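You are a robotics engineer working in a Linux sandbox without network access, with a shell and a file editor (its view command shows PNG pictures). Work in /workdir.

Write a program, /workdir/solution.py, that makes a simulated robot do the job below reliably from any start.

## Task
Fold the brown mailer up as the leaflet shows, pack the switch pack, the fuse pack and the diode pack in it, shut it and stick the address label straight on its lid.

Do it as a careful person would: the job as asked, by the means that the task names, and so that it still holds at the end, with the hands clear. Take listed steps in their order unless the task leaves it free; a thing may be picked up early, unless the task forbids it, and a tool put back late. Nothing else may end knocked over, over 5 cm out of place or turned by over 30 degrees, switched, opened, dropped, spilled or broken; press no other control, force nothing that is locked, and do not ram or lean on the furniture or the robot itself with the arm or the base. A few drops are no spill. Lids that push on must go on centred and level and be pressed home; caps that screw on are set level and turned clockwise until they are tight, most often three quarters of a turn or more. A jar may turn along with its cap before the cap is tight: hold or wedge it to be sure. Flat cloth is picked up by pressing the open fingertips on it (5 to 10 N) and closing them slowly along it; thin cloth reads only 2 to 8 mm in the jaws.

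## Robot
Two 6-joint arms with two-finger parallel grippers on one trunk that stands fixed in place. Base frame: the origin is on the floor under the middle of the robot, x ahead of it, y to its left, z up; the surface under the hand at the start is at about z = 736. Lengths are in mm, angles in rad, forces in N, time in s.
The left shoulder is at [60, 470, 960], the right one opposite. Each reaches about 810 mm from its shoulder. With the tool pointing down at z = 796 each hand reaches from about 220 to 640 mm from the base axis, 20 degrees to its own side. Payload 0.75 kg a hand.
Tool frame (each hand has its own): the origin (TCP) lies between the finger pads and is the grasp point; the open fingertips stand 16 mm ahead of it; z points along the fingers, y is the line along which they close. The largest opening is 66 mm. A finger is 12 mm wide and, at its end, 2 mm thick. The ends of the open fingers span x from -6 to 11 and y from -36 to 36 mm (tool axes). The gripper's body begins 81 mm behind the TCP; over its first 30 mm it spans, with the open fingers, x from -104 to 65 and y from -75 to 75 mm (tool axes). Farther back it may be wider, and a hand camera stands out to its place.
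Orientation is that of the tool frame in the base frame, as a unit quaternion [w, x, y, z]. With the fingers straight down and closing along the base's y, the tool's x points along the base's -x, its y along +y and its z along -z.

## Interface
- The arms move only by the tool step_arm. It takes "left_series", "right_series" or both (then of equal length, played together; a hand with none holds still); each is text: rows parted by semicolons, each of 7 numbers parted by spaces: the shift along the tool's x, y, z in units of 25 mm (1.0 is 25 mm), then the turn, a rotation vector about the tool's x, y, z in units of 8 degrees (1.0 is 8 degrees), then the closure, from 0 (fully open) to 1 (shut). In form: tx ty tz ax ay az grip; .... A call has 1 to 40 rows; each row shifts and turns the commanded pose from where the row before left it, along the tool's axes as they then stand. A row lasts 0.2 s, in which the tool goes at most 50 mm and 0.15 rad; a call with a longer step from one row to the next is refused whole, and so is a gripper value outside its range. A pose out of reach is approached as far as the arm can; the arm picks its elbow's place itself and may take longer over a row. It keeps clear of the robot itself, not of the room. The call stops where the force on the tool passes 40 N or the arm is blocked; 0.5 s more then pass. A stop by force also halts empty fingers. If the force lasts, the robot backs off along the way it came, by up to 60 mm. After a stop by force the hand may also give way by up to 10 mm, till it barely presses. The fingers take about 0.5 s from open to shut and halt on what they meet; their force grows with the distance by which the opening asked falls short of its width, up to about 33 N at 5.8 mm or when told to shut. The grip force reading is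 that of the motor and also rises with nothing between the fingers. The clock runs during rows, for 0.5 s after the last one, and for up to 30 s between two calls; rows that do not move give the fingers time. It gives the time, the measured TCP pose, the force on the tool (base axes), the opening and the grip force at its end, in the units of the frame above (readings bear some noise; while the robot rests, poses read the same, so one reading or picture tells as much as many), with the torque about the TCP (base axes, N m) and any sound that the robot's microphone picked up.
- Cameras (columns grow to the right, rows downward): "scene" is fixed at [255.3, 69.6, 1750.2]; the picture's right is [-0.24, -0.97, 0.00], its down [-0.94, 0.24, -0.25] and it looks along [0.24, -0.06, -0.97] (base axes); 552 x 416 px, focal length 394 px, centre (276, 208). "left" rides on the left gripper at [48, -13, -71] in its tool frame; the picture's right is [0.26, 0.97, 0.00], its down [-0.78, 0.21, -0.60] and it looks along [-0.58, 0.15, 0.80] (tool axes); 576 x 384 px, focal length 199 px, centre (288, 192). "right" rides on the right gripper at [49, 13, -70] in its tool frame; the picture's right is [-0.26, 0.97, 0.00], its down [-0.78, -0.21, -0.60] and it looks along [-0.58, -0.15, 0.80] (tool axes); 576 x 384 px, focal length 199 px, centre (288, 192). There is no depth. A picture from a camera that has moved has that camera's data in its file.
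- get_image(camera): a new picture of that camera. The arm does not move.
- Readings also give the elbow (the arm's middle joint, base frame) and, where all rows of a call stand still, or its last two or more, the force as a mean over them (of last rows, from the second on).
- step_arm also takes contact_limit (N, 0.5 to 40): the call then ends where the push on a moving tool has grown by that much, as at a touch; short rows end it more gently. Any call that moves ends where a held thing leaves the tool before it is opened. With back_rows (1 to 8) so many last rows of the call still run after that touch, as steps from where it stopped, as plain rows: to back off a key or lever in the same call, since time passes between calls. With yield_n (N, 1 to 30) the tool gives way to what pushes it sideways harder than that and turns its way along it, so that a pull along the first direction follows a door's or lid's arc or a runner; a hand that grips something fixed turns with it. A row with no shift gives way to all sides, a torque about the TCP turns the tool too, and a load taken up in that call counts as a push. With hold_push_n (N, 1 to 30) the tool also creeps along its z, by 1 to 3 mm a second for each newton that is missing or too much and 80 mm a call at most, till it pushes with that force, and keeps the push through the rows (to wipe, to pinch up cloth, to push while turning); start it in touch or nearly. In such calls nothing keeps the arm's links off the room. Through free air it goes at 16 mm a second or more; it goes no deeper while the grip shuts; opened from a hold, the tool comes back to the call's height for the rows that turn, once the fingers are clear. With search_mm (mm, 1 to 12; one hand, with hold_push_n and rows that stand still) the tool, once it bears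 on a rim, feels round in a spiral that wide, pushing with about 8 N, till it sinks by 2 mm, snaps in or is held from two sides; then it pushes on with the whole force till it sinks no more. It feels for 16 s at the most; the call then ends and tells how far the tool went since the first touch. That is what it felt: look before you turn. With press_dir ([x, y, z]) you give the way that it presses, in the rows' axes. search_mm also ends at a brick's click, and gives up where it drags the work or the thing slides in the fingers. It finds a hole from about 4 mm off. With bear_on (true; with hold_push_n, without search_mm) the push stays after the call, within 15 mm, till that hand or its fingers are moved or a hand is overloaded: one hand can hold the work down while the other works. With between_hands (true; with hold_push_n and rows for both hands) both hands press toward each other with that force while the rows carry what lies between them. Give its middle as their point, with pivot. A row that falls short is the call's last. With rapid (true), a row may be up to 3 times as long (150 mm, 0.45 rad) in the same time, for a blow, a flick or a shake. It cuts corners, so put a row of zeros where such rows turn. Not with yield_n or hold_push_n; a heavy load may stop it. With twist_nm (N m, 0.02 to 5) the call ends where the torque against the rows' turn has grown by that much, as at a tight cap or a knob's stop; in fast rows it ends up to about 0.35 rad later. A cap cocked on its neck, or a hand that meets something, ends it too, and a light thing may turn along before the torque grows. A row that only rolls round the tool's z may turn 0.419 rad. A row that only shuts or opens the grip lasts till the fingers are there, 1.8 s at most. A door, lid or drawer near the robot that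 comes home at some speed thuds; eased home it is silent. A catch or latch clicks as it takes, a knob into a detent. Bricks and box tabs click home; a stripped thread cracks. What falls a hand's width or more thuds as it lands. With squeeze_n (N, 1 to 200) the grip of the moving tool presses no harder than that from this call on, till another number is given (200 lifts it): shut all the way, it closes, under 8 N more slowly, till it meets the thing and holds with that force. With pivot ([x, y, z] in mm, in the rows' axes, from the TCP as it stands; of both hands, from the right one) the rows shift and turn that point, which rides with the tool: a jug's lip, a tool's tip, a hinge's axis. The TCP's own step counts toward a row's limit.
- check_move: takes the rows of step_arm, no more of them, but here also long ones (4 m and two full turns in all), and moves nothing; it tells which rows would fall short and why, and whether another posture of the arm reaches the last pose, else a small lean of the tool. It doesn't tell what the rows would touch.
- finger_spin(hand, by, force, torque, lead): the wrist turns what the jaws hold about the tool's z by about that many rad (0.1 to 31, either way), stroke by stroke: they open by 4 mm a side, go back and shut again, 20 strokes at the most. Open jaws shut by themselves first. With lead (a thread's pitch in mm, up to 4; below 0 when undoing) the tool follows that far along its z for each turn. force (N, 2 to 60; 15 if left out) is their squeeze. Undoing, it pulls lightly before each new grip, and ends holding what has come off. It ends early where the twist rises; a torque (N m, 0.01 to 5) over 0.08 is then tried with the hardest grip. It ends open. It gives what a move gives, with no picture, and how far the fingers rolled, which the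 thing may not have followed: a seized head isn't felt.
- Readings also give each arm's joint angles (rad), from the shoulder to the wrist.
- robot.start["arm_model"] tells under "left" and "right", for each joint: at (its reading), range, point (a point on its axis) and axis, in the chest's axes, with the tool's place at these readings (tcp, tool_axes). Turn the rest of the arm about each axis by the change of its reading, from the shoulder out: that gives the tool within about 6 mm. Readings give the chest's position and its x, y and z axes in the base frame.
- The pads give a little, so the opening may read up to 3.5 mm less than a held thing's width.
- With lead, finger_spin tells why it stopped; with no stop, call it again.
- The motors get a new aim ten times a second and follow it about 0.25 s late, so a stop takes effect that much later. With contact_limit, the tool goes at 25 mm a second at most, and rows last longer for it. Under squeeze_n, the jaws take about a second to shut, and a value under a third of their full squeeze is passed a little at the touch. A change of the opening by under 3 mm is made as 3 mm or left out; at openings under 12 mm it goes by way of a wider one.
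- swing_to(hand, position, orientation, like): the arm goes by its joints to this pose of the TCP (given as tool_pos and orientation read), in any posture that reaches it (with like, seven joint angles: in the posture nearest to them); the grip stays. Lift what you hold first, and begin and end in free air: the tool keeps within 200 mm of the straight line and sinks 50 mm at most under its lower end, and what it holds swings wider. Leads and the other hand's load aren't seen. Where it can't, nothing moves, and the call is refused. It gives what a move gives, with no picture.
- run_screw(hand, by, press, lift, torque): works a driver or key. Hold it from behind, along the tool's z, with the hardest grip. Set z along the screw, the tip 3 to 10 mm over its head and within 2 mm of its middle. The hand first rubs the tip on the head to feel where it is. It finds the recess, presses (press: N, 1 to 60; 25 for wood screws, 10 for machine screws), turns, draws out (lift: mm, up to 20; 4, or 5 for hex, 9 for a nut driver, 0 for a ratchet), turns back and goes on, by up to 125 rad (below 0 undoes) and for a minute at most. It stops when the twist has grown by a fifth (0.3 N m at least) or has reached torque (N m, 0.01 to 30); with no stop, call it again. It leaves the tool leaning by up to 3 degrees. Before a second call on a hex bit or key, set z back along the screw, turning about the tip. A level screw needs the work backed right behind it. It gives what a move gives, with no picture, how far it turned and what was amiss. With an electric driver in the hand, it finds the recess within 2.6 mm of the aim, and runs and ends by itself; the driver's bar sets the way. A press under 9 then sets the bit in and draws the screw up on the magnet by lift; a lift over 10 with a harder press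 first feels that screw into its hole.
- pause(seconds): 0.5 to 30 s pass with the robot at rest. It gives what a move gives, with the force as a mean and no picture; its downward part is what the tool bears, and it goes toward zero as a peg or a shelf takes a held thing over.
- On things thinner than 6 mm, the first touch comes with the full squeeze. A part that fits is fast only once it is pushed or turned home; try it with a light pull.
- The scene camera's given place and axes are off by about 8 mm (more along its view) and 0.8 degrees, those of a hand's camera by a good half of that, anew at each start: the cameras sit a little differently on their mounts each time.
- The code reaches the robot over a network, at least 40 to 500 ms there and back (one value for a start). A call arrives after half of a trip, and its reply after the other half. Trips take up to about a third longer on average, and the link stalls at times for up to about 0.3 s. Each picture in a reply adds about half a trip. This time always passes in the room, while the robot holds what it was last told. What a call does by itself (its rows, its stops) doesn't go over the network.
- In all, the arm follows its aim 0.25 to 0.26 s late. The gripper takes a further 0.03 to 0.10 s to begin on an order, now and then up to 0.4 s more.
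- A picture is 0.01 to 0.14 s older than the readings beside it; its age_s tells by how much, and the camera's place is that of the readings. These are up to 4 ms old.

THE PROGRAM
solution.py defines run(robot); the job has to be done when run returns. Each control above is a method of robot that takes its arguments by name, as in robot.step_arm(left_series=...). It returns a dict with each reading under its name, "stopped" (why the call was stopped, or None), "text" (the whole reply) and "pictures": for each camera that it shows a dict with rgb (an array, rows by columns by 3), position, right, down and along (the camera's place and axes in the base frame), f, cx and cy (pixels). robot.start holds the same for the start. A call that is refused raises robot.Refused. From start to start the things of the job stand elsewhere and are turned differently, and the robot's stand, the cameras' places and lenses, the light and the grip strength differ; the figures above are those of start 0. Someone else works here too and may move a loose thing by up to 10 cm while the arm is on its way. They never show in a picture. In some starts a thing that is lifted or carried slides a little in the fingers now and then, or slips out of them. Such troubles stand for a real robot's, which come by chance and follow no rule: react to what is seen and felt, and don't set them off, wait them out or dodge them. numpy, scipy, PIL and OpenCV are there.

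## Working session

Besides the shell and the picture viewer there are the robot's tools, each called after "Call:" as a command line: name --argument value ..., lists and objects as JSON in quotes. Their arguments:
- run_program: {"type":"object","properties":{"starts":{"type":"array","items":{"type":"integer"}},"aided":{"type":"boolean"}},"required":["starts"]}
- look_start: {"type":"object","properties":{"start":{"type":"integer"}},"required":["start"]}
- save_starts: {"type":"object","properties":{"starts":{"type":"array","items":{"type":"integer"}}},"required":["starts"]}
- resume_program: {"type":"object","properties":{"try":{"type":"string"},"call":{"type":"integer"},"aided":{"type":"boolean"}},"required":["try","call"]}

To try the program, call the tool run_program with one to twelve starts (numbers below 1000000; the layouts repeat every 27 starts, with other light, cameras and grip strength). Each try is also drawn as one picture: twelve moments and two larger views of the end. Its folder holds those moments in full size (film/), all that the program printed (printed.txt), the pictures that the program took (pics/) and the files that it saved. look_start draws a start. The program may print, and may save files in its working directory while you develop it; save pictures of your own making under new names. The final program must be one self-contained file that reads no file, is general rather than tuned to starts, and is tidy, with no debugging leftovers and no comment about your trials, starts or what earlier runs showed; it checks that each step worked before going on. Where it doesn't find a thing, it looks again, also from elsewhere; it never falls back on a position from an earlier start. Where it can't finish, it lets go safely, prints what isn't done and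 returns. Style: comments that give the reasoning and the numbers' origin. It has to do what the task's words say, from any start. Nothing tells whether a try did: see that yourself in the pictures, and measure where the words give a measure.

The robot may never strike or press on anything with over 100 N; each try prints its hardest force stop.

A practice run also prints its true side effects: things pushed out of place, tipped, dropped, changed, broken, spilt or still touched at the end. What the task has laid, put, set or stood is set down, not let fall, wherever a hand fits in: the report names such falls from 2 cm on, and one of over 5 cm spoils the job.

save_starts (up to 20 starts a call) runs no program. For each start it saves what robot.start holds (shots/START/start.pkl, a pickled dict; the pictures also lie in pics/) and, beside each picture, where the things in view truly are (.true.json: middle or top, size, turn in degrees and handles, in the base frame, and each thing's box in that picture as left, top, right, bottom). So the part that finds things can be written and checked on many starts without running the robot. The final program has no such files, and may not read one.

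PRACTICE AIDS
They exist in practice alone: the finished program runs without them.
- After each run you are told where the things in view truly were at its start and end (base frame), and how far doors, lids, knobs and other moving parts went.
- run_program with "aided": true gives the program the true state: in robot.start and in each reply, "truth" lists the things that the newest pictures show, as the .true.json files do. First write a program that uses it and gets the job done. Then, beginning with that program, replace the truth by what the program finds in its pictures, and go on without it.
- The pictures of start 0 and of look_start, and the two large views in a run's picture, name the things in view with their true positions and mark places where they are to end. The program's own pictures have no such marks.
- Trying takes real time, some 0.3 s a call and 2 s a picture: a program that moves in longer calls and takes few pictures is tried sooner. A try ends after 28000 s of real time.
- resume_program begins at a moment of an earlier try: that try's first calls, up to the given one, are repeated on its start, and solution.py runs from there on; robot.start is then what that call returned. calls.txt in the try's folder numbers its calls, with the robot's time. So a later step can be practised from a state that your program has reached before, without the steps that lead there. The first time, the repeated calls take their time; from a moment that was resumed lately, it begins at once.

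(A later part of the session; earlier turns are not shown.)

View /workdir/v/s.png

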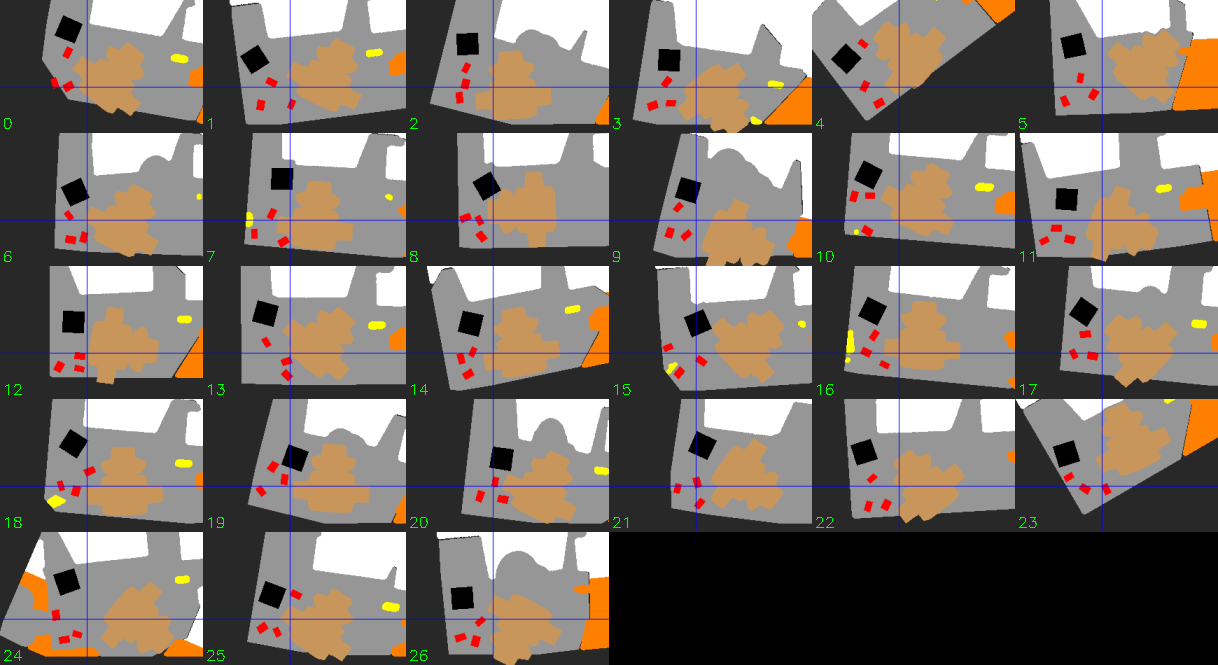

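```bash
cd /workdir
python3 - <<'E'
import sys; sys.path.insert(0,'dev')
from ed import sub
s=open('src/55_strokes.py').read()
a=s.index("def standing_walls(")
s=s[:a]+'''def pinching(shape, name, spots, angles=(), dwell=0.0):
    """Take a flap by its faces, turn it to these angles, dwelling at the first, and let go.
    No second hand is needed: the table takes the hinge's moment under the rest of the blank."""
    panel = PANELS[name]

    def keys_for(shape, ways):
        def key(angle, gap=0.0, **more):
            bent = shape.bent({name: angle})
            return Key(bent.frame[name] @ placed(ways.axes, TIP, ways.spot), gap, bent, (name,), **more)

        # The hand cannot lie flatter than 38 degrees; a lower flap is scooped up by the closing fingers.
        lack = max(38 - shape.slope(name), 0)
        stops = [shape.angles[name] + lack, *angles]
        keys = [key(stops[0], 28 + 1.7 * lack)._replace(shape=shape, touching=()), key(stops[0], wait=1.0)]
        for a, b, wait in zip(stops, stops[1:], (dwell, 0.0)):
            keys += [key(angle) for angle in np.linspace(a, b, int(abs(b - a) / 18) + 2)[1:-1]] + [key(b, wait=wait)]
        keys.append(key(stops[-1], 36 if angles else keys[0].gap, wait=0.6))
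        return [backed_off(keys[0], 40, 5), *keys, backed_off(keys[-1], 40, 5)]

    ways = all_ways(spots, heading(panel.outward) + np.arange(-50, 51, 12.5), [0], (90, 270))
    return Stroke(shape, ways._replace(cost=3 + 3 * ways.axes[:, :3, 2] @ panel.outward), keys_for, fingers=BOTH)


def handles(shape):
    """The pinches by which the mailer can be towed."""
    grips = {'front wall': spots_on('front wall', 42, (-55, -28, 28, 55), MID)}
    if shape.angles['back wall'] < 10:
        grips['tuck'] = spots_on('tuck', 38, (-30, 0, 30), MID)
    for side in SIDES:
        if shape.locked(side):
            grips[f'{side} outer wall'] = spots_on(f'{side} outer wall', 45, (-25, 0, 25), 4.8)
        elif shape.angles[f'{side} outer wall'] < 10:
            grips[f'{side} inner wall'] = spots_on(f'{side} inner wall', 42, (-28, 0, 28), MID)
    return [pinching(shape, name, spots) for name, spots in grips.items() if shape.slope(name) > 16]
'''
open('src/55_strokes.py','w').write(s)
sub('20','''    def locked(self, side):
        """Whether this side's wall is rolled in all the way."""
        return sum(self.angles[f'{side} {part}'] for part in ('outer wall', 'wall top', 'inner wall')) > 255
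''','''    def slope(self, name):
        """The sum of the hinges' angles from the bottom out to this panel."""
        return self.angles[name] + self.slope(PANELS[name].parent) if name else 0.0

    def locked(self, side):
        """Whether this side's wall is rolled in all the way."""
        return self.slope(f'{side} inner wall') > 255
''')
sub('58','''    for name, shoulder in itertools.product(standing_walls(shape), SHOULDER.values()):
        wrists = apply(pinching(shape, name).keys[-1].tool, -HAND * Z)
        reach = norm(wrists - apply(inverse(stations), shoulder)[:, None]).min(1, initial=np.inf)
        turning = np.minimum(turning, (reach - 535) / 55)
    return np.minimum(turning, np.minimum(left, right).min(1, initial=1)), turning
''','''    return np.minimum(turning, np.minimum(left, right).min(1, initial=1)), turning
''')
sub('58','''def hold_strain(room, shape, stations):
    """Roughly how hard it is to shift and to turn the mailer at these stations: from 0 (easy) to 1 (impossible)."""
''','''def hold_strain(room, arms, shape, stations):
    """Roughly how hard it is to shift and to turn the mailer at these stations: from 0 (easy) to 1 (impossible)."""
    if handles(shape):
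        cost = np.full(len(stations), np.inf)
        for count, stroke, arm in itertools.product((4, 24), handles(shape), arms[::-1]):
            dear = cost > 3
            cost[dear] = np.minimum(cost[dear], way_costs(room, arm, stroke.thinned(count), stations[dear]).min(1, initial=np.inf))
        return [np.clip(cost / 6 - 0.5, 0, 1)] * 2
''')
sub('58','''        strains = np.maximum(self.crowding, hold_strain(room, mailer.at(np.eye(4)), self.poses))
''','''        free, strains = self.crowding < 1, np.ones((2, x.size))
        strains[:, free] = np.maximum(self.crowding[free], hold_strain(room, arms, mailer.at(np.eye(4)), self.poses[free]))
''')
sub('58','''    def __init__(self, room, mailer):
        self.room, self.start = room, mailer.pose
''','''    def __init__(self, room, arms, mailer):
        self.room, self.arms, self.start = room, arms, mailer.pose
''')
sub('58','def best_for(self, arms, tasks, random):','def best_for(self, tasks, random):')
sub('58','for arm in arms])','for arm in self.arms])')
sub('58','cast_task(self.room, arms,','cast_task(self.room, self.arms,')
sub('65','Stations(self.room, self.mailer)','Stations(self.room, self.rig.arms, self.mailer)')
sub('65','best_for(self.rig.arms, ','best_for(')
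s=open('src/65_handling.py').read()
a=s.index("        holds = [(self.tow"); b=s.index("        costs = [[np.maximum.acc")
s=s[:a]+'''        holds = [(self.tow, Task([stroke]), [arm], track) for stroke in handles(shape) for arm in arms[::-1]]
        if not holds:
            both = Task([pressing(shape, lying_spots(shape))] * 2, lambda a, b: np.where(norm(a - b) > DRAG_SPREAD, 0, np.inf))
            # One fingertip, near the centre of mass, can shift the blank but not turn it.
            straight = np.r_[True, np.cumprod(abs(wrap(yaw_of(track[1:]) - yaw_of(track[1]))) < 5) > 0]
            holds = [(self.drag, both, arms, track)] + [
                (self.drag, Task([pressing(shape, [(0, 25, CARD)])]), [arm], pose_of(track[0, :3, :3], track[straight, :3, 3]))
                for arm in arms]
'''+s[b:]
a=s.index("    def tow("); b=s.index("    def recover(")
s=s[:a]+'''    def tow(self, parts, track):
        """Take the mailer along by a flap.  That is lifted a little, so that the arm's sag does not press it on the table."""
        (part,), rig = parts, self.rig
        arm, keys = part.arm, self.keys(part)
        self.reach_in(part, keys)
        tools = Stations.in_steps(track, 14) @ inverse(track[0]) @ keys[2].tool
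        rig.move(self.path(part, keys[2:3]).by(4 * Z, 20).through(arm.solve(shift(4 * Z) @ tools)).by(-4 * Z, 20))
        self.mailer = self.mailer.at(track[-1])
        rig.move(self.path(part, self.keys(part)[3:]))

    def reach_in(self, part, keys):
        """The first two keys of a stroke are free of the card, so the aim can be corrected there."""
        for key, within in zip(keys, (3.0, 2.0)):
            self.rig.move(self.path(part, [key]).wait())
            self.rig.settle(part.arm, within=within)

'''+s[b:]
s=s.replace('''        self.rig.move(self.path(parts[0], keys[:2]).wait())
        self.rig.settle(parts[0].arm, within=1.5)
''','''        self.reach_in(parts[0], keys)
''').replace("(0.9 * ahead - Z)","(0.5 * ahead - Z)")
open('src/65_handling.py','w').write(s)
s=open('src/70_folding.py').read()
a=s.index("def lift_lid(")
s=s[:a]+'''def lift_lid(shape):
    """The lid's hinge and the tuck's give by some degrees under this push, and spring back."""
    goal = {'back wall': 100, 'lid': 12, 'tuck': shape.angles['tuck'] + 7}
    ways = scooping('tuck', spots_on('tuck', 44, (-50, 0, 50)), range(-75, 76, 15), (32, 40))
    ways = some(ways, ways.axes[:, :3, 2] @ Y + ways.axes[:, 0, 2] * ways.spot[:, 0] / 50 < -0.5)
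    return Task([sweeping(shape, 'tuck', ways, goal, OPEN, lead=12, rubbing=('tuck',), back_to=0.4),
                 pressing(shape, on_card((20, 60, 138), (-15, 20)), [shape.bent(goal)])], out_of_line)


def crease_back_wall(shape, depth):
    goal, now = {'back wall': depth}, shape.angles['back wall']
    ways = all_ways(spots_on('lid', (15, 35, 60), (-58, 58)), range(30, 151, 15), (15, 22, 30, 42), UPPER_ROLLS,
                    follows=(0, 0.25, 0.5))
    return Task([sweeping(shape, 'lid', ways, goal, dwell=14, back_to=(78 - now) / (depth - now)),
                 pressing(shape, on_card([138], (-10, 15, 40)), [shape.bent({'back wall': a}) for a in (120, depth)])],
                out_of_line)


def pry_front_wall(shape):
    return Task([prying(shape, 'front wall', (-55, -25, 25, 55))])


def crease_front_wall(shape, depth):
    return Task([pinching(shape, 'front wall', spots_on('front wall', 42, (-55, -28, 28, 55), MID), (depth, 88), 14)])
'''
open('src/70_folding.py','w').write(s)
sub('55',"goal=45.0","goal=50.0")
sub('dev/hooks.py',"st=pickle.load(gzip.open(f'/workdir/runs/{f}.gz'))","st=pickle.load(gzip.open(f'/workdir/runs/{f}.gz' if '/' in f else f'/workdir/mock/{f}.gz'))")
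sub('dev/mock.py',"st=pickle.load(gzip.open(f'/workdir/runs/{f}.gz'))","st=pickle.load(gzip.open(f'/workdir/runs/{f}.gz' if '/' in f else f'/workdir/mock/{f}.gz'))\nd='/tmp/mock/'+f.replace('/','_'); os.makedirs(d,exist_ok=True); os.chdir(d)")
sub('dev/mock.py',"print(open('log.txt').read())","print(open('log.txt').read(),end='')")
sub('dev/t6.py',"st=pickle.load(gzip.open(f'/workdir/runs/{f}.gz'))","st=pickle.load(gzip.open(f'/workdir/runs/{f}.gz' if '/' in f else f'/workdir/mock/{f}.gz'))")
sub('dev/t6.py',"a.__dict__.update(d)","a.habits=np.zeros((2,6)); a.__dict__.update(d)")
sub('dev/aid.py',"        except Setback as e: log('SETBACK',e); b.recover()\n","        except Setback as e: log('SETBACK',i,e); b.recover()\n    log('DONE')\n")
E
cat > dev/x_back.py <<'E'
STEPS=[(pry_front_wall,'pry',{'front wall':22},lambda A:A['front wall']>16),
 (pry_tuck,'pry',{'tuck':22},lambda A:A['tuck']>13 or A['back wall']>20),
 (lift_lid,'perform',{'back wall':42},lambda A:A['back wall']>25),
 (lambda s:crease_back_wall(s,150),'perform',{'back wall':87},lambda A:A['back wall']>70),
 (lambda s:crease_front_wall(s,143),'perform',{'front wall':87},lambda A:A['front wall']>70)]
def main(robot):
    fine('perform',8)
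    steps(begin(robot,Handler),STEPS)
E
cat > all.sh <<'E'
#!/bin/bash
# all.sh tail [layouts]: mock over layouts
cd /workdir; python3 build.py dev/aid.py dev/$1.py || exit; L=${@:2}; [ -z "$L" ] && L=$(seq 0 26)
export OMP_NUM_THREADS=1 OPENBLAS_NUM_THREADS=1
echo $L | tr ' ' '\n' | xargs -P2 -I{} sh -c 'timeout 500 python3 dev/mock.py {} >/dev/null 2>&1'
for s in $L; do f=/tmp/mock/$s/log.txt; if grep -q DONE $f; then echo -n "$s:d$(grep -c drag $f)t$(grep -c tow $f)s$(grep -c SETB $f) "; else echo; echo "$s FAIL $(tail -1 $f | cut -c1-150)"; fi; done
E
chmod +x all.sh; sed -i "s/b.mailer=b.mailer.bent({n:max(A\[n\],.585\*(max(k.shape.angles\[n\] for k in keys)-12)) for n in A})/b.mailer=b.mailer.bent(S.OUT[0])/" dev/mock.py
sed -i "s/^        task=t(b.shape); log/        OUT[0]=out; task=t(b.shape); log/; s/^LAST=\[0\]/LAST=[0]; OUT=[{}]/" dev/aid.py; time ./all.sh x_back
```

```text
0 FAIL 92 271s SETBACK 4 there is no place on the table where the arms can do this

1 FAIL 97 270s SETBACK 4 there is no place on the table where the arms can do this

2 FAIL 85 230s SETBACK 4 there is no place on the table where the arms can do this

3 FAIL 58 130s SETBACK 1 there is no place on the table where the arms can do this

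4 FAIL 98 268s SETBACK 4 there is no place on the table where the arms can do this

5 FAIL 87 245s SETBACK 4 there is no place on the table where the arms can do this

6 FAIL 70 173s SETBACK 3 the arms find no hold to slide the mailer by

7 FAIL 85 231s SETBACK 4 there is no place on the table where the arms can do this

8 FAIL 87 235s SETBACK 3 the arms find no hold to slide the mailer by

9 FAIL 92 265s SETBACK 4 there is no place on the table where the arms can do this

10 FAIL 87 247s SETBACK 4 there is no place on the table where the arms can do this

11 FAIL 82 236s SETBACK 4 there is no place on the table where the arms can do this

12 FAIL 77 216s SETBACK 4 there is no place on the table where the arms can do this

13 FAIL 102 277s SETBACK 4 there is no place on the table where the arms can do this

14 FAIL 58 126s SETBACK 1 the arms find no hold to slide the mailer by

15 FAIL 87 243s SETBACK 4 there is no place on the table where the arms can do this

16 FAIL 107 308s SETBACK 4 there is no place on the table where the arms can do this

17 FAIL 102 310s SETBACK 4 there is no place on the table where the arms can do this

18 FAIL 84 228s SETBACK 4 there is no place on the table where the arms can do this

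19 FAIL 63 144s SETBACK 2 there is no place on the table where the arms can do this

20 FAIL 63 141s SETBACK 2 there is no place on the table where the arms can do this

21 FAIL 82 230s SETBACK 4 there is no place on the table where the arms can do this

22 FAIL 102 300s SETBACK 4 there is no place on the table where the arms can do this

23 FAIL 138 388s SETBACK 4 there is no place on the table where the arms can do this

24 FAIL 58 126s SETBACK 1 there is no place on the table where the arms can do this

25 FAIL 70 175s SETBACK 3 the arms find no hold to slide the mailer by

26 FAIL 97 286s SETBACK 4 there is no place on the table where the arms can do this
real	2m39.947s
user	5m1.858s
sys	0m7.468s
```

```bash
cd /workdir; sed -i 's/else echo; echo "$s FAIL $(tail -1 $f | cut -c1-150)"/else echo -n "$s:FAIL[$(tail -1 $f | cut -d" " -f3- | sed "s\/SETBACK \/\/;s\/there is no place.*\/place\/;s\/the arms find no hold.*\/hold\/" | cut -c1-150)] "/' all.sh; for s in 3 14 6 19; do grep -v SAVED /tmp/mock/$s/log.txt | head -12 | cut -c1-110; echo; done; tail -2 /tmp/mock/0/log.txt; cd dev; python3 - <<'E'
from t9 import *
for B in(0,42,87):
  for d in(125,135,143,148): print(B,d,len(crease_front_wall(Mailer().bent({'front wall':22,'back wall':B,'tuck':22}),d).strokes[0].ways.cost),end=' | ')
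E
```

```text
51 106s step 0 [40]
52 112s engage L@[55,-58,3] az-0 el70 r180
56 123s step 1 [30]
56 123s SETBACK 1 there is no place on the table where the arms can do this
58 130s step 1 [30]
58 130s SETBACK 1 there is no place on the table where the arms can do this

51 106s step 0 [40]
52 110s engage R@[-25,-58,3] az-180 el90 r360
56 121s step 1 [30]
56 121s SETBACK 1 the arms find no hold to slide the mailer by
58 126s step 1 [30]
58 126s SETBACK 1 the arms find no hold to slide the mailer by

51 106s step 0 [40]
52 110s engage R@[-55,-58,3] az-180 el70 r360
56 121s step 1 [30]
57 125s engage R@[0,221,3] az-0 el90 r180
61 136s step 2 [84, 258]
62 143s engage R@[0,258,0] az45 el40 r90 L@[-60,-15,3] az-120 el54 r135
68 165s step 3 [110, 218]
68 165s SETBACK 3 the arms find no hold to slide the mailer by
70 173s step 3 [110, 218]
70 173s SETBACK 3 the arms find no hold to slide the mailer by

51 106s step 0 [40]
52 110s engage R@[-25,-58,3] az-180 el90 r360
56 121s step 1 [30]
57 127s engage R@[0,221,3] az-0 el55 r360
61 138s step 2 [84, 258]
61 138s SETBACK 2 there is no place on the table where the arms can do this
63 144s step 2 [84, 258]
63 144s SETBACK 2 there is no place on the table where the arms can do this

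92 271s step 4 [0]
92 271s SETBACK 4 there is no place on the table where the arms can do this
0 125 48 | 0 135 48 | 0 143 48 | 0 148 24 | 42 125 48 | 42 135 0 | 42 143 0 | 42 148 0 | 87 125 0 | 87 135 0 | 87 143 0 | 87 148 0 | 
```

```bash
cd /workdir && python3 - <<'E'
import sys; sys.path.insert(0,'dev')
from ed import sub
s=open('src/58_planning.py').read()
a=s.index('def hold_strain'); b=s.index('class Stations')
s=s[:a]+'''def hold_strain(room, arms, shape, stations):
    """Roughly how hard it is to shift and to turn the mailer at these stations: from 0 (easy) to 1 (impossible)."""
    towing = np.full(len(stations), np.inf)
    for count, stroke, arm in itertools.product((4, 24), handles(shape), arms[::-1]):
        dear = towing > 3
        towing[dear] = np.minimum(towing[dear], way_costs(room, arm, stroke.thinned(count), stations[dear]).min(1, initial=np.inf))
    spots = lying_spots(shape)
    there = apply(stations[:, None], spots)
    left, right = np.maximum([(norm((there - shoulder) * LEVEL) - 600) / 60 for shoulder in SHOULDER.values()],
                             np.maximum((45 - room.from_edge[room.cells(there)]) / 25, 0.25))
    a, b = np.nonzero(norm(spots - spots[:, None]) > DRAG_SPREAD)
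    turning = np.minimum(np.clip(towing / 6 - 0.5, 0, 1), np.maximum(left[:, a], right[:, b]).min(1, initial=1))
    return np.minimum(turning, np.minimum(left, right).min(1, initial=1)), turning


'''+s[b:]
open('src/58_planning.py','w').write(s)
sub('65',"        if not holds:\n","        if len(lying_spots(shape)):\n")
sub('65',"            holds = [(self.drag, both, arms, track)] + [","            holds += [(self.drag, both, arms, track)] + [")
sub('65',"    def engage(self, task, later=()):","    def engage(self, task, later=(), together=0):")
sub('65','''            if cost > 7 or goal is not None:
''','''            later, tasks = itertools.tee(later)
            if cost > 7 or goal is not None or any(cast_task(self.room, self.rig.arms, other, self.mailer.pose)[0] > 7
                                                   for other in itertools.islice(tasks, together)):
''')
sub('dev/aid.py',"parts=b.engage(task,later())","parts=b.engage(task,later(),int(how=='pry'))")
E
cat > dev/x_back.py <<'E'
STEPS=[(pry_front_wall,'pry',{'front wall':22},lambda A:A['front wall']>16),
 (lambda s:crease_front_wall(s,143),'perform',{'front wall':85},lambda A:A['front wall']>70),
 (pry_tuck,'pry',{'tuck':22},lambda A:A['tuck']>13 or A['back wall']>20),
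 (lift_lid,'perform',{'back wall':42},lambda A:A['back wall']>25),
 (lambda s:crease_back_wall(s,147),'perform',{'back wall':85},lambda A:A['back wall']>70)]
def main(robot):
    fine('perform',8)
    steps(begin(robot,Handler),STEPS)
E
time ./all.sh x_back
```

```text
0:d0t1s0 1:d1t1s0 2:d3t0s0 3:d2t2s0 4:d2t1s0 5:d0t1s0 6:d1t1s0 7:d1t1s0 8:d0t1s0 9:d2t0s0 10:d0t1s0 11:d3t1s0 12:d2t0s0 13:d0t1s0 14:d1t1s0 15:d0t1s0 16:d1t1s0 17:d0t1s0 18:d2t1s0 19:d1t1s0 20:d2t1s0 21:d3t1s0 22:d0t1s0 23:d2t1s0 24:d3t1s0 25:d1t0s0 26:d1t1s0 
real	2m9.947s
user	4m4.012s
sys	0m5.492s
```

Call:
run_program --starts '[0,8,19]' --aided true

```text
start 0: the program crashed; ended at 173 s after 77 calls; force stops 0; side effects: none; picture: runs/039_start0/film.png
truly, at the start (base frame, mm): brown mailer middle [406.0, -111.0, 738.0], turned -129.0 degrees; switch pack middle [404.0, 105.0, 744.0], turned 122.0 degrees; brown mailer inside top [410.0, -113.0, 739.0], turned -129.0 degrees; fuse pack middle [424.0, 185.0, 744.0], turned -158.0 degrees; diode pack middle [598.0, 109.0, 744.0], turned -28.0 degrees; address label middle [674.0, 129.0, 812.0], turned -113.0 degrees; brown mailer right front ear middle [279.0, -139.0, 738.0], turned to -0.0 degrees (shut 90.0, open 0.0); brown mailer front wall middle [342.0, -59.0, 738.0], turned to 0.0 degrees (shut 90.0, open 0.0); brown mailer right outer wall middle [334.0, -200.0, 738.0], turned to -0.0 degrees (shut 90.0, open 0.0); brown mailer right wall top middle [312.0, -228.0, 738.0], turned to -0.0 degrees (shut 90.0, open 0.0); brown mailer left front ear middle [407.0, 20.0, 738.0], turned to -0.0 degrees (shut 90.0, open 0.0); brown mailer right inner wall middle [291.0, -254.0, 738.0], turned to -0.0 degrees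 (shut 90.0, open 0.0); brown mailer right back ear middle [405.0, -242.0, 738.0], turned to 0.0 degrees (shut 90.0, open 0.0); brown mailer back wall middle [471.0, -163.0, 738.0], turned to -0.0 degrees (shut 90.0, open 0.0); brown mailer left outer wall middle [479.0, -21.0, 738.0], turned to -0.0 degrees (shut 90.0, open 0.0); brown mailer left wall top middle [501.0, 6.0, 738.0], turned to -0.0 degrees (shut 90.0, open 0.0)
truly, at the end (base frame, mm): brown mailer middle [423.0, -136.0, 738.0], turned -127.0 degrees; switch pack middle [404.0, 105.0, 744.0], turned 122.0 degrees; brown mailer inside top [426.0, -139.0, 739.0], turned -127.0 degrees; fuse pack middle [424.0, 185.0, 744.0], turned -158.0 degrees; diode pack middle [598.0, 109.0, 744.0], turned -28.0 degrees; address label middle [674.0, 129.0, 812.0], turned -113.0 degrees; brown mailer front wall middle [356.0, -87.0, 738.0], turned to 0.1 degrees (shut 90.0, open 0.0); brown mailer left front ear middle [419.0, -5.0, 738.0], turned to 0.1 degrees (shut 90.0, open 0.0); brown mailer left outer wall middle [492.0, -44.0, 738.0], turned to 0.0 degrees (shut 90.0, open 0.0); brown mailer left wall top middle [512.0, -16.0, 738.0], turned to 0.0 degrees (shut 90.0, open 0.0); brown mailer back wall middle [489.0, -186.0, 738.0], turned to -0.0 degrees (shut 90.0, open 0.0); brown mailer right front ear middle [296.0, -169.0, 738.0], turned to 0.1 degrees (shut 90.0, open 0.0); brown mailer left back ear middle [549.0, -103.0, 738.0], turned to 0.3 degrees (shut 90.0, open 0.0); brown mailer right outer wall middle [354.0, -228.0, 738.0], turned to 0.1 degrees (shut 90.0, open 0.0); brown mailer left inner wall middle [533.0, 11.0, 738.0], turned to 0.0 degrees (shut 90.0, open 0.0); brown mailer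 right back ear middle [426.0, -267.0, 738.0], turned to 0.0 degrees (shut 90.0, open 0.0)
truly, parts that move: brown mailer right front ear turns from 90 (shut) to 0 (open) degrees: -0 at the start, -0 to 0.1 on the way, 0.1 at the end; brown mailer front wall turns from 90 (shut) to 0 (open) degrees: 0 at the start, 0 to 0.1 on the way, 0.1 at the end; brown mailer right outer wall turns from 90 (shut) to 0 (open) degrees: -0 at the start, -0 to 0.2 on the way, 0.1 at the end; brown mailer right wall top turns from 90 (shut) to 0 (open) degrees: -0 at the start, -0 to 0.1 on the way, 0.1 at the end; brown mailer left front ear turns from 90 (shut) to 0 (open) degrees: -0 at the start, -0 to 0.1 on the way, 0.1 at the end; brown mailer right inner wall turns from 90 (shut) to 0 (open) degrees: -0 at the start, -0 to -0 on the way, -0 at the end; brown mailer right back ear turns from 90 (shut) to 0 (open) degrees: 0 at the start, 0 to 0 on the way, 0 at the end; brown mailer back wall turns from 90 (shut) to 0 (open) degrees: -0 at the start, -0.1 to -0 on the way, -0 at the end
test

start 8: the program crashed; ended at 326 s after 155 calls; force stops 0; side effects: none; picture: runs/039_start8/film.png
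truly, at the start (base frame, mm): brown mailer middle [460.0, -242.0, 746.0], turned 3.0 degrees; switch pack middle [305.0, 65.0, 753.0], turned 39.0 degrees; brown mailer inside top [460.0, -238.0, 748.0], turned 3.0 degrees; fuse pack middle [399.0, 77.0, 753.0], turned 27.0 degrees; diode pack middle [413.0, 158.0, 753.0], turned 112.0 degrees; address label middle [541.0, 6.0, 820.0], turned -60.0 degrees; brown mailer left outer wall middle [346.0, -249.0, 746.0], turned to -0.0 degrees (shut 90.0, open 0.0); brown mailer left wall top middle [311.0, -251.0, 746.0], turned to -0.0 degrees (shut 90.0, open 0.0); brown mailer left back ear middle [353.0, -167.0, 746.0], turned to 0.0 degrees (shut 90.0, open 0.0); brown mailer tuck flap middle [446.0, -1.0, 746.0], turned to -0.0 degrees (shut 90.0, open 0.0); brown mailer left inner wall middle [277.0, -253.0, 746.0], turned to -0.0 degrees (shut 90.0, open 0.0); brown mailer left front ear middle [363.0, -330.0, 746.0], turned to -0.0 degrees (shut 90.0, open 0.0); brown mailer back wall middle [456.0, -159.0, 746.0], turned to -0.0 degrees (shut 90.0, open 0.0); brown mailer left lid wing middle [356.0, -84.0, 746.0], turned to 0.0 degrees (shut 90.0, open 0.0); brown mailer front wall middle [465.0, -325.0, 746.0], turned to 0.0 degrees (shut 90.0, open 0.0); brown mailer lid middle [451.0, -78.0, 746.0], turned to -0.0 degrees (shut 90.0, open 0.0)
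truly, at the end (base frame, mm): brown mailer middle [464.0, -110.0, 746.0], turned 171.0 degrees; switch pack middle [305.0, 65.0, 753.0], turned 39.0 degrees; brown mailer inside top [463.0, -114.0, 748.0], turned 171.0 degrees; fuse pack middle [399.0, 77.0, 753.0], turned 27.0 degrees; diode pack middle [413.0, 158.0, 753.0], turned 112.0 degrees; address label middle [541.0, 6.0, 820.0], turned -60.0 degrees; brown mailer right wall top middle [316.0, -85.0, 746.0], turned to 0.4 degrees (shut 90.0, open 0.0); brown mailer right outer wall middle [350.0, -91.0, 746.0], turned to -0.0 degrees (shut 90.0, open 0.0); brown mailer right inner wall middle [282.0, -79.0, 747.0], turned to 0.0 degrees (shut 90.0, open 0.0); brown mailer right back ear middle [353.0, -148.0, 776.0], turned to -1.4 degrees (shut 90.0, open 0.0); brown mailer right front ear middle [372.0, -38.0, 776.0], turned to -1.1 degrees (shut 90.0, open 0.0); brown mailer lid middle [454.0, -170.0, 859.0], turned to 6.5 degrees (shut 90.0, open 0.0); brown mailer right lid wing middle [360.0, -154.0, 859.0], turned to 0.3 degrees (shut 90.0, open 0.0); brown mailer tuck flap middle [455.0, -161.0, 935.0], turned to 22.3 degrees (shut 90.0, open 0.0); brown mailer back wall middle [455.0, -165.0, 778.0], turned to 82.3 degrees (shut 90.0, open 0.0); brown mailer left lid wing middle [548.0, -185.0, 859.0], turned to 0.3 degrees (shut 90.0, open 0.0)
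truly, parts that move: brown mailer left outer wall turns from 90 (shut) to 0 (open) degrees: -0 at the start, -0 to 0.8 on the way, 0.7 at the end; brown mailer left wall top turns from 90 (shut) to 0 (open) degrees: -0 at the start, -0 to -0 on the way, -0 at the end; brown mailer left back ear turns from 90 (shut) to 0 (open) degrees: 0 at the start, 0 to 0.2 on the way, 0.2 at the end; brown mailer tuck flap turns from 90 (shut) to 0 (open) degrees: -0 at the start, -0 to 49.3 on the way, 22.3 at the end; brown mailer left inner wall turns from 90 (shut) to 0 (open) degrees: -0 at the start, -0 to -0 on the way, -0 at the end; brown mailer left front ear turns from 90 (shut) to 0 (open) degrees: -0 at the start, -6.7 to -0 on the way, -1.2 at the end; brown mailer back wall turns from 90 (shut) to 0 (open) degrees: -0 at the start, -0 to 139.4 on the way, 82.3 at the end; brown mailer left lid wing turns from 90 (shut) to 0 (open) degrees: 0 at the start, 0 to 0.3 on the way, 0.3 at the end
test

start 19: the program crashed; ended at 221 s after 129 calls; force stops 0; side effects: wp box front is still touched; picture: runs/039_start19/film.png
truly, at the start (base frame, mm): brown mailer middle [368.0, -236.0, 746.0], turned -94.0 degrees; switch pack middle [511.0, 98.0, 753.0], turned -33.0 degrees; brown mailer inside top [372.0, -236.0, 748.0], turned -94.0 degrees; fuse pack middle [372.0, 166.0, 753.0], turned -145.0 degrees; diode pack middle [438.0, 32.0, 753.0], turned -7.0 degrees; address label middle [504.0, -7.0, 820.0], turned -110.0 degrees; brown mailer left outer wall middle [377.0, -121.0, 746.0], turned to -0.0 degrees (shut 90.0, open 0.0); brown mailer back wall middle [451.0, -242.0, 746.0], turned to -0.0 degrees (shut 90.0, open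 0.0); brown mailer front wall middle [286.0, -230.0, 746.0], turned to 0.0 degrees (shut 90.0, open 0.0); brown mailer left back ear middle [457.0, -140.0, 746.0], turned to 0.0 degrees (shut 90.0, open 0.0); brown mailer left front ear middle [294.0, -128.0, 746.0], turned to -0.0 degrees (shut 90.0, open 0.0); brown mailer left wall top middle [379.0, -86.0, 746.0], turned to -0.0 degrees (shut 90.0, open 0.0); brown mailer left inner wall middle [382.0, -53.0, 746.0], turned to -0.0 degrees (shut 90.0, open 0.0); brown mailer right outer wall middle [360.0, -351.0, 746.0], turned to -0.0 degrees (shut 90.0, open 0.0); brown mailer right back ear middle [442.0, -344.0, 746.0], turned to 0.0 degrees (shut 90.0, open 0.0); brown mailer lid middle [532.0, -248.0, 746.0], turned to -0.0 degrees (shut 90.0, open 0.0)
truly, at the end (base frame, mm): brown mailer middle [375.0, -311.0, 776.0], turned -134.0 degrees; switch pack middle [511.0, 98.0, 753.0], turned -33.0 degrees; brown mailer inside top [378.0, -313.0, 778.0], turned -134.0 degrees; fuse pack middle [372.0, 166.0, 753.0], turned -145.0 degrees; diode pack middle [438.0, 32.0, 753.0], turned -7.0 degrees; address label middle [504.0, -7.0, 820.0], turned -110.0 degrees; brown mailer front wall middle [316.0, -253.0, 775.0], turned to -2.7 degrees (shut 90.0, open 0.0); brown mailer left front ear middle [388.0, -180.0, 774.0], turned to 1.3 degrees (shut 90.0, open 0.0); brown mailer left outer wall middle [455.0, -228.0, 775.0], turned to -0.1 degrees (shut 90.0, open 0.0); brown mailer right front ear middle [246.0, -328.0, 776.0], turned to 0.4 degrees (shut 90.0, open 0.0); brown mailer left wall top middle [479.0, -203.0, 775.0], turned to 0.2 degrees (shut 90.0, open 0.0); brown mailer back wall middle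 [435.0, -368.0, 776.0], turned to -0.2 degrees (shut 90.0, open 0.0); brown mailer right outer wall middle [296.0, -394.0, 777.0], turned to 0.0 degrees (shut 90.0, open 0.0); brown mailer left back ear middle [505.0, -293.0, 775.0], turned to 0.9 degrees (shut 90.0, open 0.0); brown mailer left inner wall middle [503.0, -178.0, 774.0], turned to 0.2 degrees (shut 90.0, open 0.0); brown mailer right wall top middle [272.0, -419.0, 778.0], turned to 0.3 degrees (shut 90.0, open 0.0)
truly, parts that move: brown mailer left outer wall turns from 90 (shut) to 0 (open) degrees: -0 at the start, -0.1 to 0.7 on the way, -0.1 at the end; brown mailer back wall turns from 90 (shut) to 0 (open) degrees: -0 at the start, -0.2 to -0 on the way, -0.2 at the end; brown mailer front wall turns from 90 (shut) to 0 (open) degrees: 0 at the start, -2.7 to 0.4 on the way, -2.7 at the end; brown mailer left back ear turns from 90 (shut) to 0 (open) degrees: 0 at the start, 0 to 0.9 on the way, 0.9 at the end; brown mailer left front ear turns from 90 (shut) to 0 (open) degrees: -0 at the start, -0.1 to 1.3 on the way, 1.3 at the end; brown mailer left wall top turns from 90 (shut) to 0 (open) degrees: -0 at the start, -0 to 0.2 on the way, 0.2 at the end; brown mailer left inner wall turns from 90 (shut) to 0 (open) degrees: -0 at the start, -0 to 0.2 on the way, 0.2 at the end; brown mailer right outer wall turns from 90 (shut) to 0 (open) degrees: -0 at the start, -2.9 to 0.3 on the way, 0 at the end
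test
```

```bash
cd /workdir && N=26 W=220 ./lg.sh
```

```text
== 039_start0
52 117s scatter 0.557736599496731 (404.5,-109.5)/-128.9 735.8096622383295 M[406, -111, 738]/-129/0 
52 117s step 0 [40]
55 125s look (404.3,-109.5)/-128.9 M[406,-111,738]/-129/0 
55 125s engage R@[-55,-58,3] az-0 el70 r180
67 149s look (413.3,-127.0)/-127.3 M[415,-128,738]/-127/0 
67 149s step 0 [40]
70 154s engage R@[-25,-58,3] az-180 el90 r360
77 172s look (420.4,-135.4)/-126.8 M[423,-136,738]/-127/0 
states 52 67 77
== 039_start19
51 105s scatter 5.442910392970648 (361.9,-236.8)/-94.2 744.2633901140777 M[368, -236, 746]/-94/0 
51 105s step 0 [40]
55 116s look (361.6,-236.9)/-94.1 M[368,-236,746]/-94/0 
66 130s drag (300.0,-240.0)/-140.0
69 130s look (310.0,-224.5)/-116.3 M[317,-224,746]/-116/0 
88 150s drag (320.0,-260.0)/-140.0
91 150s look (320.3,-260.1)/-137.2 M[327,-260,746]/-137/0 
102 165s drag (340.0,-260.0)/-140.0
105 165s look (337.4,-261.0)/-139.2 M[344,-260,746]/-139/0 
108 173s engage R@[-55,-58,3] az-180 el90 r360
116 192s look (346.9,-273.2)/-137.5 M[359,-283,776]/-138/1 F-3 Ro-3
116 192s step 0 [40]
119 196s look (351.3,-292.5)/-135.3 M[358,-292,746]/-135/0 
122 198s engage R@[-25,-58,3] az-180 el90 r360
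129 220s look (351.7,-293.2)/-133.8 M[375,-311,776]/-134/1 F-3
states 51 116 129
== 039_start8
52 111s scatter 0.7998018010587664 (461.1,-241.6)/3.6 744.9521905416416 M[460, -242, 746]/3/0 
52 111s step 0 [40]
55 116s look (460.9,-241.8)/3.6 M[460,-242,746]/3/0 
55 116s engage R@[-55,-58,3] az-180 el90 r180
62 134s look (461.0,-240.4)/3.5 M[460,-241,746]/3/0 F20
62 134s step 1 [48]
65 140s engage R@[-28,-94,2] az-90 el0 r90
82 180s perform F42|F77|F114|F139 RFe-4 LFe-4|F122 RFe-1 LFe-1|F87|F83
84 180s look (462.2,-238.4)/3.7 M[462,-240,746]/3/0 F83
84 180s step 2 [30]
92 207s tow R@[-55,-94,2] az-65 el0 r90(460.0,-120.0)/170.0
94 207s look (460.8,-120.2)/170.5 M[461,-121,746]/170/0 F83
97 213s engage R@[30,221,3] az-0 el90 r360
104 231s look (462.6,-106.5)/170.5 M[462,-108,746]/170/0 F83 tuck21
104 231s step 3 [84, 110]
108 239s engage R@[50,258,0] az90 el40 r90 L@[138,-15,3] az-60 el68 r135
123 269s perform B13 lid10 tuck25|B35 tuck30|B59|B85|B94 lid7 tuck27|B70 lid4|B47 lid1 tuck23|B44
126 269s look (462.8,-109.0)/170.7 M[463,-109,746]/171/0 F83 B43 tuck22
126 269s step 4 [192, 170]
131 281s engage R@[58,174,0] az105 el15 r180 L@[138,15,3] az-30 el54 r180
152 325s perform B78|B111 lid4|B138 lid18 RBe-4|RBe-7|B134 lid10 RBe-1|B102|B82 lid6
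155 325s look (464.4,-108.8)/170.9 M[464,-110,746]/171/0 F83 B82 lid6 tuck22
155 325s DONE
states 52 62 84 104 126 155
```

```bash
cd /workdir/dev; for a in "039_start0 60 65" "039_start0 71 75" "039_start19 109 114" "039_start19 123 127" "039_start8 56 60"; do echo $a; python3 - $a <<'E'
from tr import *
for e,A in states(sys.argv[1]):
    if int(sys.argv[2])<=e['n']<=int(sys.argv[3]):
        a=A['right']; M=inverse(e['mailer'][0]); T=M@a.tool(); g=a.reading('gripper_width'); m=e['true'][0]
        if 'c0' not in dir(): c0=m['centre']
        P=sorted([apply(T,[[x,y*g/2,TIP_Z] for x in TIP_X]) for y in(-1,1)],key=lambda p:-p[0,1])
        print(e['n'],*[f'y{p[:,1].mean():.1f} z{p[:,2].min():.1f}' for p in P],f'g{g:.1f} s{a.reading("grip_force")}',rotate(M,a.reading('wrist_force')).round(),'moved',rotate(M,np.subtract(m['centre'],c0)).round())
E
done; cd ../runs/039_start19/pics; python3 /workdir/dev/sheet.py 2 1.0 $(ls *right.png | tail -2)
```

```text
039_start0 60 65
60 y-57.5 z10.3 y-117.4 z7.9 g60.0 s0.1 [-5. -1. -5.] moved [0. 0. 0.]
61 y-58.2 z13.9 y-118.2 z11.6 g60.0 s0.0 [-16.  -3.  -7.] moved [0. 0. 0.]
62 y-58.1 z8.8 y-118.1 z6.5 g60.0 s0.2 [-6. -0.  5.] moved [0. 0. 0.]
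63 y-59.2 z3.6 y-115.4 z1.4 g56.2 s7.4 [-9. -8. 21.] moved [-1. -1.  0.]
64 y-52.8 z4.0 y-83.4 z36.8 g44.8 s0.0 [ 7. -7. 18.] moved [1. 5. 0.]
65 y-31.7 z35.9 y-76.7 z83.9 g65.7 s0.1 [-16.   3.  -7.] moved [ 8. 18.  0.]
039_start0 71 75
71 y-59.3 z10.5 y-119.3 z7.9 g60.0 s0.2 [13.  1.  5.] moved [0. 0. 0.]
72 y-56.6 z9.6 y-116.5 z6.9 g60.0 s0.0 [ 4. -1.  2.] moved [0. 0. 0.]
73 y-57.4 z3.5 y-114.7 z0.8 g57.4 s6.5 [ 6. -7. 25.] moved [-1. -1.  0.]
74 y-49.9 z4.8 y-79.4 z35.9 g42.9 s0.1 [11. -6. 15.] moved [2. 6. 0.]
75 y-24.8 z36.9 y-70.7 z84.5 g66.1 s0.1 [ 5. -2. -5.] moved [ 2. 11.  0.]
039_start19 109 114
109 y-58.6 z8.0 y-116.6 z5.3 g58.1 s0.1 [ 2. -0.  5.] moved [0. 0. 0.]
110 y-59.1 z8.2 y-117.2 z5.7 g58.1 s0.2 [-12.  -3.  -6.] moved [0. 0. 0.]
111 y-58.8 z10.5 y-116.8 z8.0 g58.1 s0.1 [ 3.  0. -9.] moved [0. 0. 0.]
112 y-58.2 z3.7 y-114.0 z1.0 g55.9 s6.8 [-0. -6. 20.] moved [0. 0. 0.]
113 y-53.8 z5.3 y-83.3 z36.5 g42.9 s0.0 [ 8. -5. 10.] moved [3. 5. 0.]
114 y-31.1 z34.5 y-76.4 z82.4 g65.9 s0.0 [ 2. -2. -8.] moved [ 4. 27. 30.]
039_start19 123 127
123 y-58.3 z10.7 y-118.2 z8.0 g59.9 s0.0 [-3. -1.  5.] moved [0. 0. 0.]
124 y-58.1 z9.7 y-117.9 z7.2 g59.9 s0.1 [10. -0.  4.] moved [0. 0. 0.]
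125 y-57.8 z3.6 y-114.2 z1.0 g56.4 s6.2 [-2. -4. 22.] moved [0. 0. 0.]
126 y-54.8 z5.2 y-84.0 z36.3 g42.7 s0.1 [ 7. -6. 10.] moved [2. 4. 0.]
127 y-32.7 z33.9 y-77.9 z81.9 g65.9 s0.3 [ 3. -2. -8.] moved [ 1. 25. 30.]
039_start8 56 60
56 y-56.9 z11.2 y-115.9 z8.4 g59.0 s0.0 [3. 1. 5.] moved [0. 0. 0.]
57 y-58.4 z9.8 y-117.3 z7.4 g59.0 s0.0 [5. 1. 4.] moved [0. 0. 0.]
58 y-58.8 z2.9 y-114.4 z0.2 g55.6 s6.1 [ 2. -4. 21.] moved [-0. -1.  0.]
59 y-54.5 z7.8 y-92.2 z48.3 g55.3 s5.7 [ -5. -11.  18.] moved [-0. -1.  0.]
60 y-36.1 z44.2 y-81.3 z92.4 g66.1 s0.1 [-1. -3. -7.] moved [0. 1. 0.]
```

View /workdir/v/s.png

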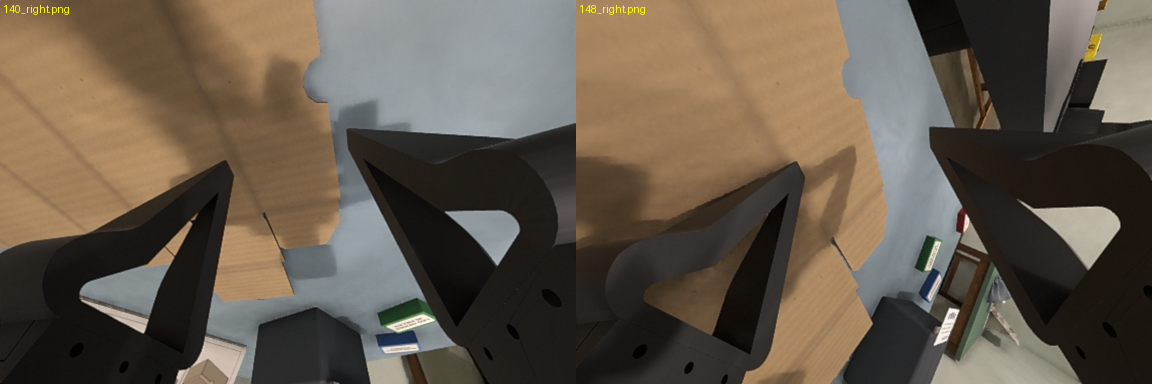

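```bash
cd /workdir && cat > dev/x_pry.py <<'E'
def trial(b,name,along,inset,force,squeeze,P,tilt=0):
    rig=b.rig; st=prying(b.shape,name,along,36)
    c,parts=cast_task(b.room,rig.arms,Task([st]),b.mailer.pose)
    if not parts: return
    part,=parts; b.approach(parts); arm=part.arm; out=rotate(b.mailer.pose,PANELS[name].outward); f=part.stroke.ways.finger[part.way]
    hover,down,up,*_=[k._replace(tool=shift(-out*(7-inset)/2)@k.tool,gap=k.gap+7-inset) for k in b.keys(part)]
    D=turn(rotate(b.mailer.pose,hinge_axis(name)),tilt,apply(down.tool,fingertip(-f,down.gap)))@down.tool
    rig.move(Path(arm).wait(.4,gap=50).wait(gap=down.gap).line(shift(7*Z)@D,40)); rig.settle(arm,within=1.3); o=[]
    def rec():
        g=arm.reading('gripper_width'); h=tipm(b,arm,-f,g); e=tipm(b,arm,f,g); Q=PANELS[name]
        o.append(f"[g{g:.1f} s{arm.reading('grip_force'):.0f} h{(h-Q.hinge)@Q.outward:.1f} dz{e[2]-h[2]:.1f} a{SPY.angles()[name]:.0f}]"); return g
    try:
        rig.move(Path(arm).line(D,15).wait(.6,push=-force*Z).wait(gap=48).wait(.8,push=-force*Z-P*out).wait(.4),squeeze_n=squeeze); rec()
        rig.move(Path(arm).line(up.tool,20,fingertip(f,down.gap))); rec()
        rig.move(Path(arm).line(D,60,fingertip(f,down.gap)))
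    except Setback: o.append('stop')
    rig.move(Path(arm).wait(push=NO_PUSH).by(6*Z,20,gap=OPEN).line(hover.tool),squeeze_n=200)
    log(inset,force,squeeze,P,tilt,*o)
def main(robot):
    b=begin(robot,Handler)
    Bench.look=Bench.look.__closure__[0].cell_contents
    for a in((7,18,8.5,6),(7,18,14,6),(7,18,20,6),(7,12,14,6),(4,18,8.5,6),(4,18,14,6),(0,18,8.5,6),(0,18,14,6),(7,18,14,6,-1),(4,12,12,6),(7,18,14,0),(4,18,20,6)):
            try: trial(b,'front wall',(25,),*a)
            except Setback as e: log(e)
E
echo 039_start0/state_52 039_start8/state_155 039_start19/state_51 > dev/resume.txt; python3 build.py dev/aid.py dev/x_pry.py
```

```text
(no output)
```

Call:
resume_program --try "039_start0" --call 52 --aided true

```text
start 0: the program crashed; ended at 381 s after 132 calls; force stops 1, the hardest at 40 N; side effects: none; picture: runs/040_start0/film.png
truly, at the start (base frame, mm): brown mailer middle [406.0, -111.0, 738.0], turned -129.0 degrees; switch pack middle [404.0, 105.0, 744.0], turned 122.0 degrees; brown mailer inside top [410.0, -113.0, 739.0], turned -129.0 degrees; fuse pack middle [424.0, 185.0, 744.0], turned -158.0 degrees; diode pack middle [598.0, 109.0, 744.0], turned -28.0 degrees; address label middle [674.0, 129.0, 812.0], turned -113.0 degrees; brown mailer right front ear middle [279.0, -139.0, 738.0], turned to -0.0 degrees (shut 90.0, open 0.0); brown mailer front wall middle [342.0, -59.0, 738.0], turned to 0.0 degrees (shut 90.0, open 0.0); brown mailer right outer wall middle [334.0, -200.0, 738.0], turned to -0.0 degrees (shut 90.0, open 0.0); brown mailer right wall top middle [312.0, -228.0, 738.0], turned to -0.0 degrees (shut 90.0, open 0.0); brown mailer left front ear middle [407.0, 20.0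, 738.0], turned to -0.0 degrees (shut 90.0, open 0.0); brown mailer right inner wall middle [291.0, -254.0, 738.0], turned to -0.0 degrees (shut 90.0, open 0.0); brown mailer right back ear middle [405.0, -242.0, 738.0], turned to 0.0 degrees (shut 90.0, open 0.0); brown mailer back wall middle [471.0, -163.0, 738.0], turned to -0.0 degrees (shut 90.0, open 0.0); brown mailer left outer wall middle [479.0, -21.0, 738.0], turned to -0.0 degrees (shut 90.0, open 0.0); brown mailer left wall top middle [501.0, 6.0, 738.0], turned to -0.0 degrees (shut 90.0, open 0.0)
truly, at the end (base frame, mm): brown mailer middle [417.0, -129.0, 738.0], turned -126.0 degrees; switch pack middle [404.0, 105.0, 744.0], turned 122.0 degrees; brown mailer inside top [420.0, -132.0, 739.0], turned -126.0 degrees; fuse pack middle [424.0, 185.0, 744.0], turned -158.0 degrees; diode pack middle [598.0, 109.0, 744.0], turned -28.0 degrees; address label middle [674.0, 129.0, 812.0], turned -113.0 degrees; brown mailer front wall middle [350.0, -81.0, 738.0], turned to -0.0 degrees (shut 90.0, open 0.0); brown mailer left front ear middle [410.0, 1.0, 738.0], turned to 0.1 degrees (shut 90.0, open 0.0); brown mailer left outer wall middle [484.0, -36.0, 738.0], turned to 0.0 degrees (shut 90.0, open 0.0); brown mailer right front ear middle [291.0, -165.0, 738.0], turned to 0.3 degrees (shut 90.0, open 0.0); brown mailer left wall top middle [504.0, -7.0, 738.0], turned to -0.0 degrees (shut 90.0, open 0.0); brown mailer right outer wall middle [350.0, -223.0, 738.0], turned to 0.0 degrees (shut 90.0, open 0.0); brown mailer back wall middle [485.0, -178.0, 738.0], turned to 0.0 degrees (shut 90.0, open 0.0); brown mailer left inner wall middle [524.0, 20.0, 738.0], turned to -0.0 degrees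 (shut 90.0, open 0.0); brown mailer left back ear middle [543.0, -93.0, 738.0], turned to 0.0 degrees (shut 90.0, open 0.0); brown mailer right wall top middle [330.0, -251.0, 738.0], turned to -0.0 degrees (shut 90.0, open 0.0)
truly, parts that move: brown mailer right front ear turns from 90 (shut) to 0 (open) degrees: -0 at the start, -0 to 0.3 on the way, 0.3 at the end; brown mailer front wall turns from 90 (shut) to 0 (open) degrees: 0 at the start, -0.3 to 0.5 on the way, -0 at the end; brown mailer right outer wall turns from 90 (shut) to 0 (open) degrees: -0 at the start, -0 to 0.2 on the way, 0 at the end; brown mailer right wall top turns from 90 (shut) to 0 (open) degrees: -0 at the start, -0 to -0 on the way, -0 at the end; brown mailer left front ear turns from 90 (shut) to 0 (open) degrees: -0 at the start, -0 to 0.1 on the way, 0.1 at the end; brown mailer right inner wall turns from 90 (shut) to 0 (open) degrees: -0 at the start, -0 to -0 on the way, -0 at the end; brown mailer right back ear turns from 90 (shut) to 0 (open) degrees: 0 at the start, 0 to 0 on the way, 0 at the end; brown mailer back wall turns from 90 (shut) to 0 (open) degrees: -0 at the start, -0 to -0 on the way, 0 at the end
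test
```

```bash
cd /workdir && ./lg.sh
```

```text
== 040_start0
60 140s 7 18 8.5 6 0 [g55.1 s5 h8.2 dz-2.7 a0] [g47.9 s0 h5.9 dz4.7 a0]
70 161s 7 18 14 6 0 [g55.9 s12 h6.1 dz-2.7 a0] [g48.3 s0 h4.4 dz4.9 a0]
84 186s 7 18 20 6 0 [g54.3 s19 h8.2 dz-2.2 a0] [g47.9 s0 h5.1 dz4.9 a0]
93 206s 7 12 14 6 0 [g55.5 s12 h7.3 dz-2.6 a0] [g47.1 s0 h2.1 dz4.6 a0]
106 230s STOP stopped in row 3 (right hand): the force on the tool passed its limit at 40 N (the readings are from after the stop); the commanded pose is now the me
109 234s 4 18 8.5 6 0 [g58.5 s6 h4.7 dz-2.7 a0] [g48.6 s0 h-2.5 dz4.6 a0] stop
120 256s 4 18 14 6 0 [g57.0 s13 h5.1 dz-2.5 a0] [g47.9 s0 h2.6 dz5.0 a0]
130 277s 0 18 8.5 6 0 [g60.4 s8 h3.5 dz-2.8 a0] [g49.8 s0 h-4.0 dz4.8 a0]
139 296s 0 18 14 6 0 [g60.4 s12 h3.9 dz-2.5 a0] [g49.0 s0 h-5.8 dz4.8 a0]
153 317s 7 18 14 6 -1 [g48.6 s2 h17.8 dz-2.8 a0] [g47.1 s0 h6.5 dz4.9 a0]
162 337s 4 12 12 6 0 [g58.1 s10 h4.2 dz-2.4 a0] [g47.9 s0 h-2.2 dz4.9 a0]
171 357s 7 18 14 0 0 [g55.1 s13 h7.3 dz-2.7 a0] [g48.3 s0 h10.1 dz5.3 a0]
184 381s 4 18 20 6 0 [g56.2 s19 h6.7 dz-2.7 a0] [g47.9 s0 h-2.5 dz4.7 a0]
states
```

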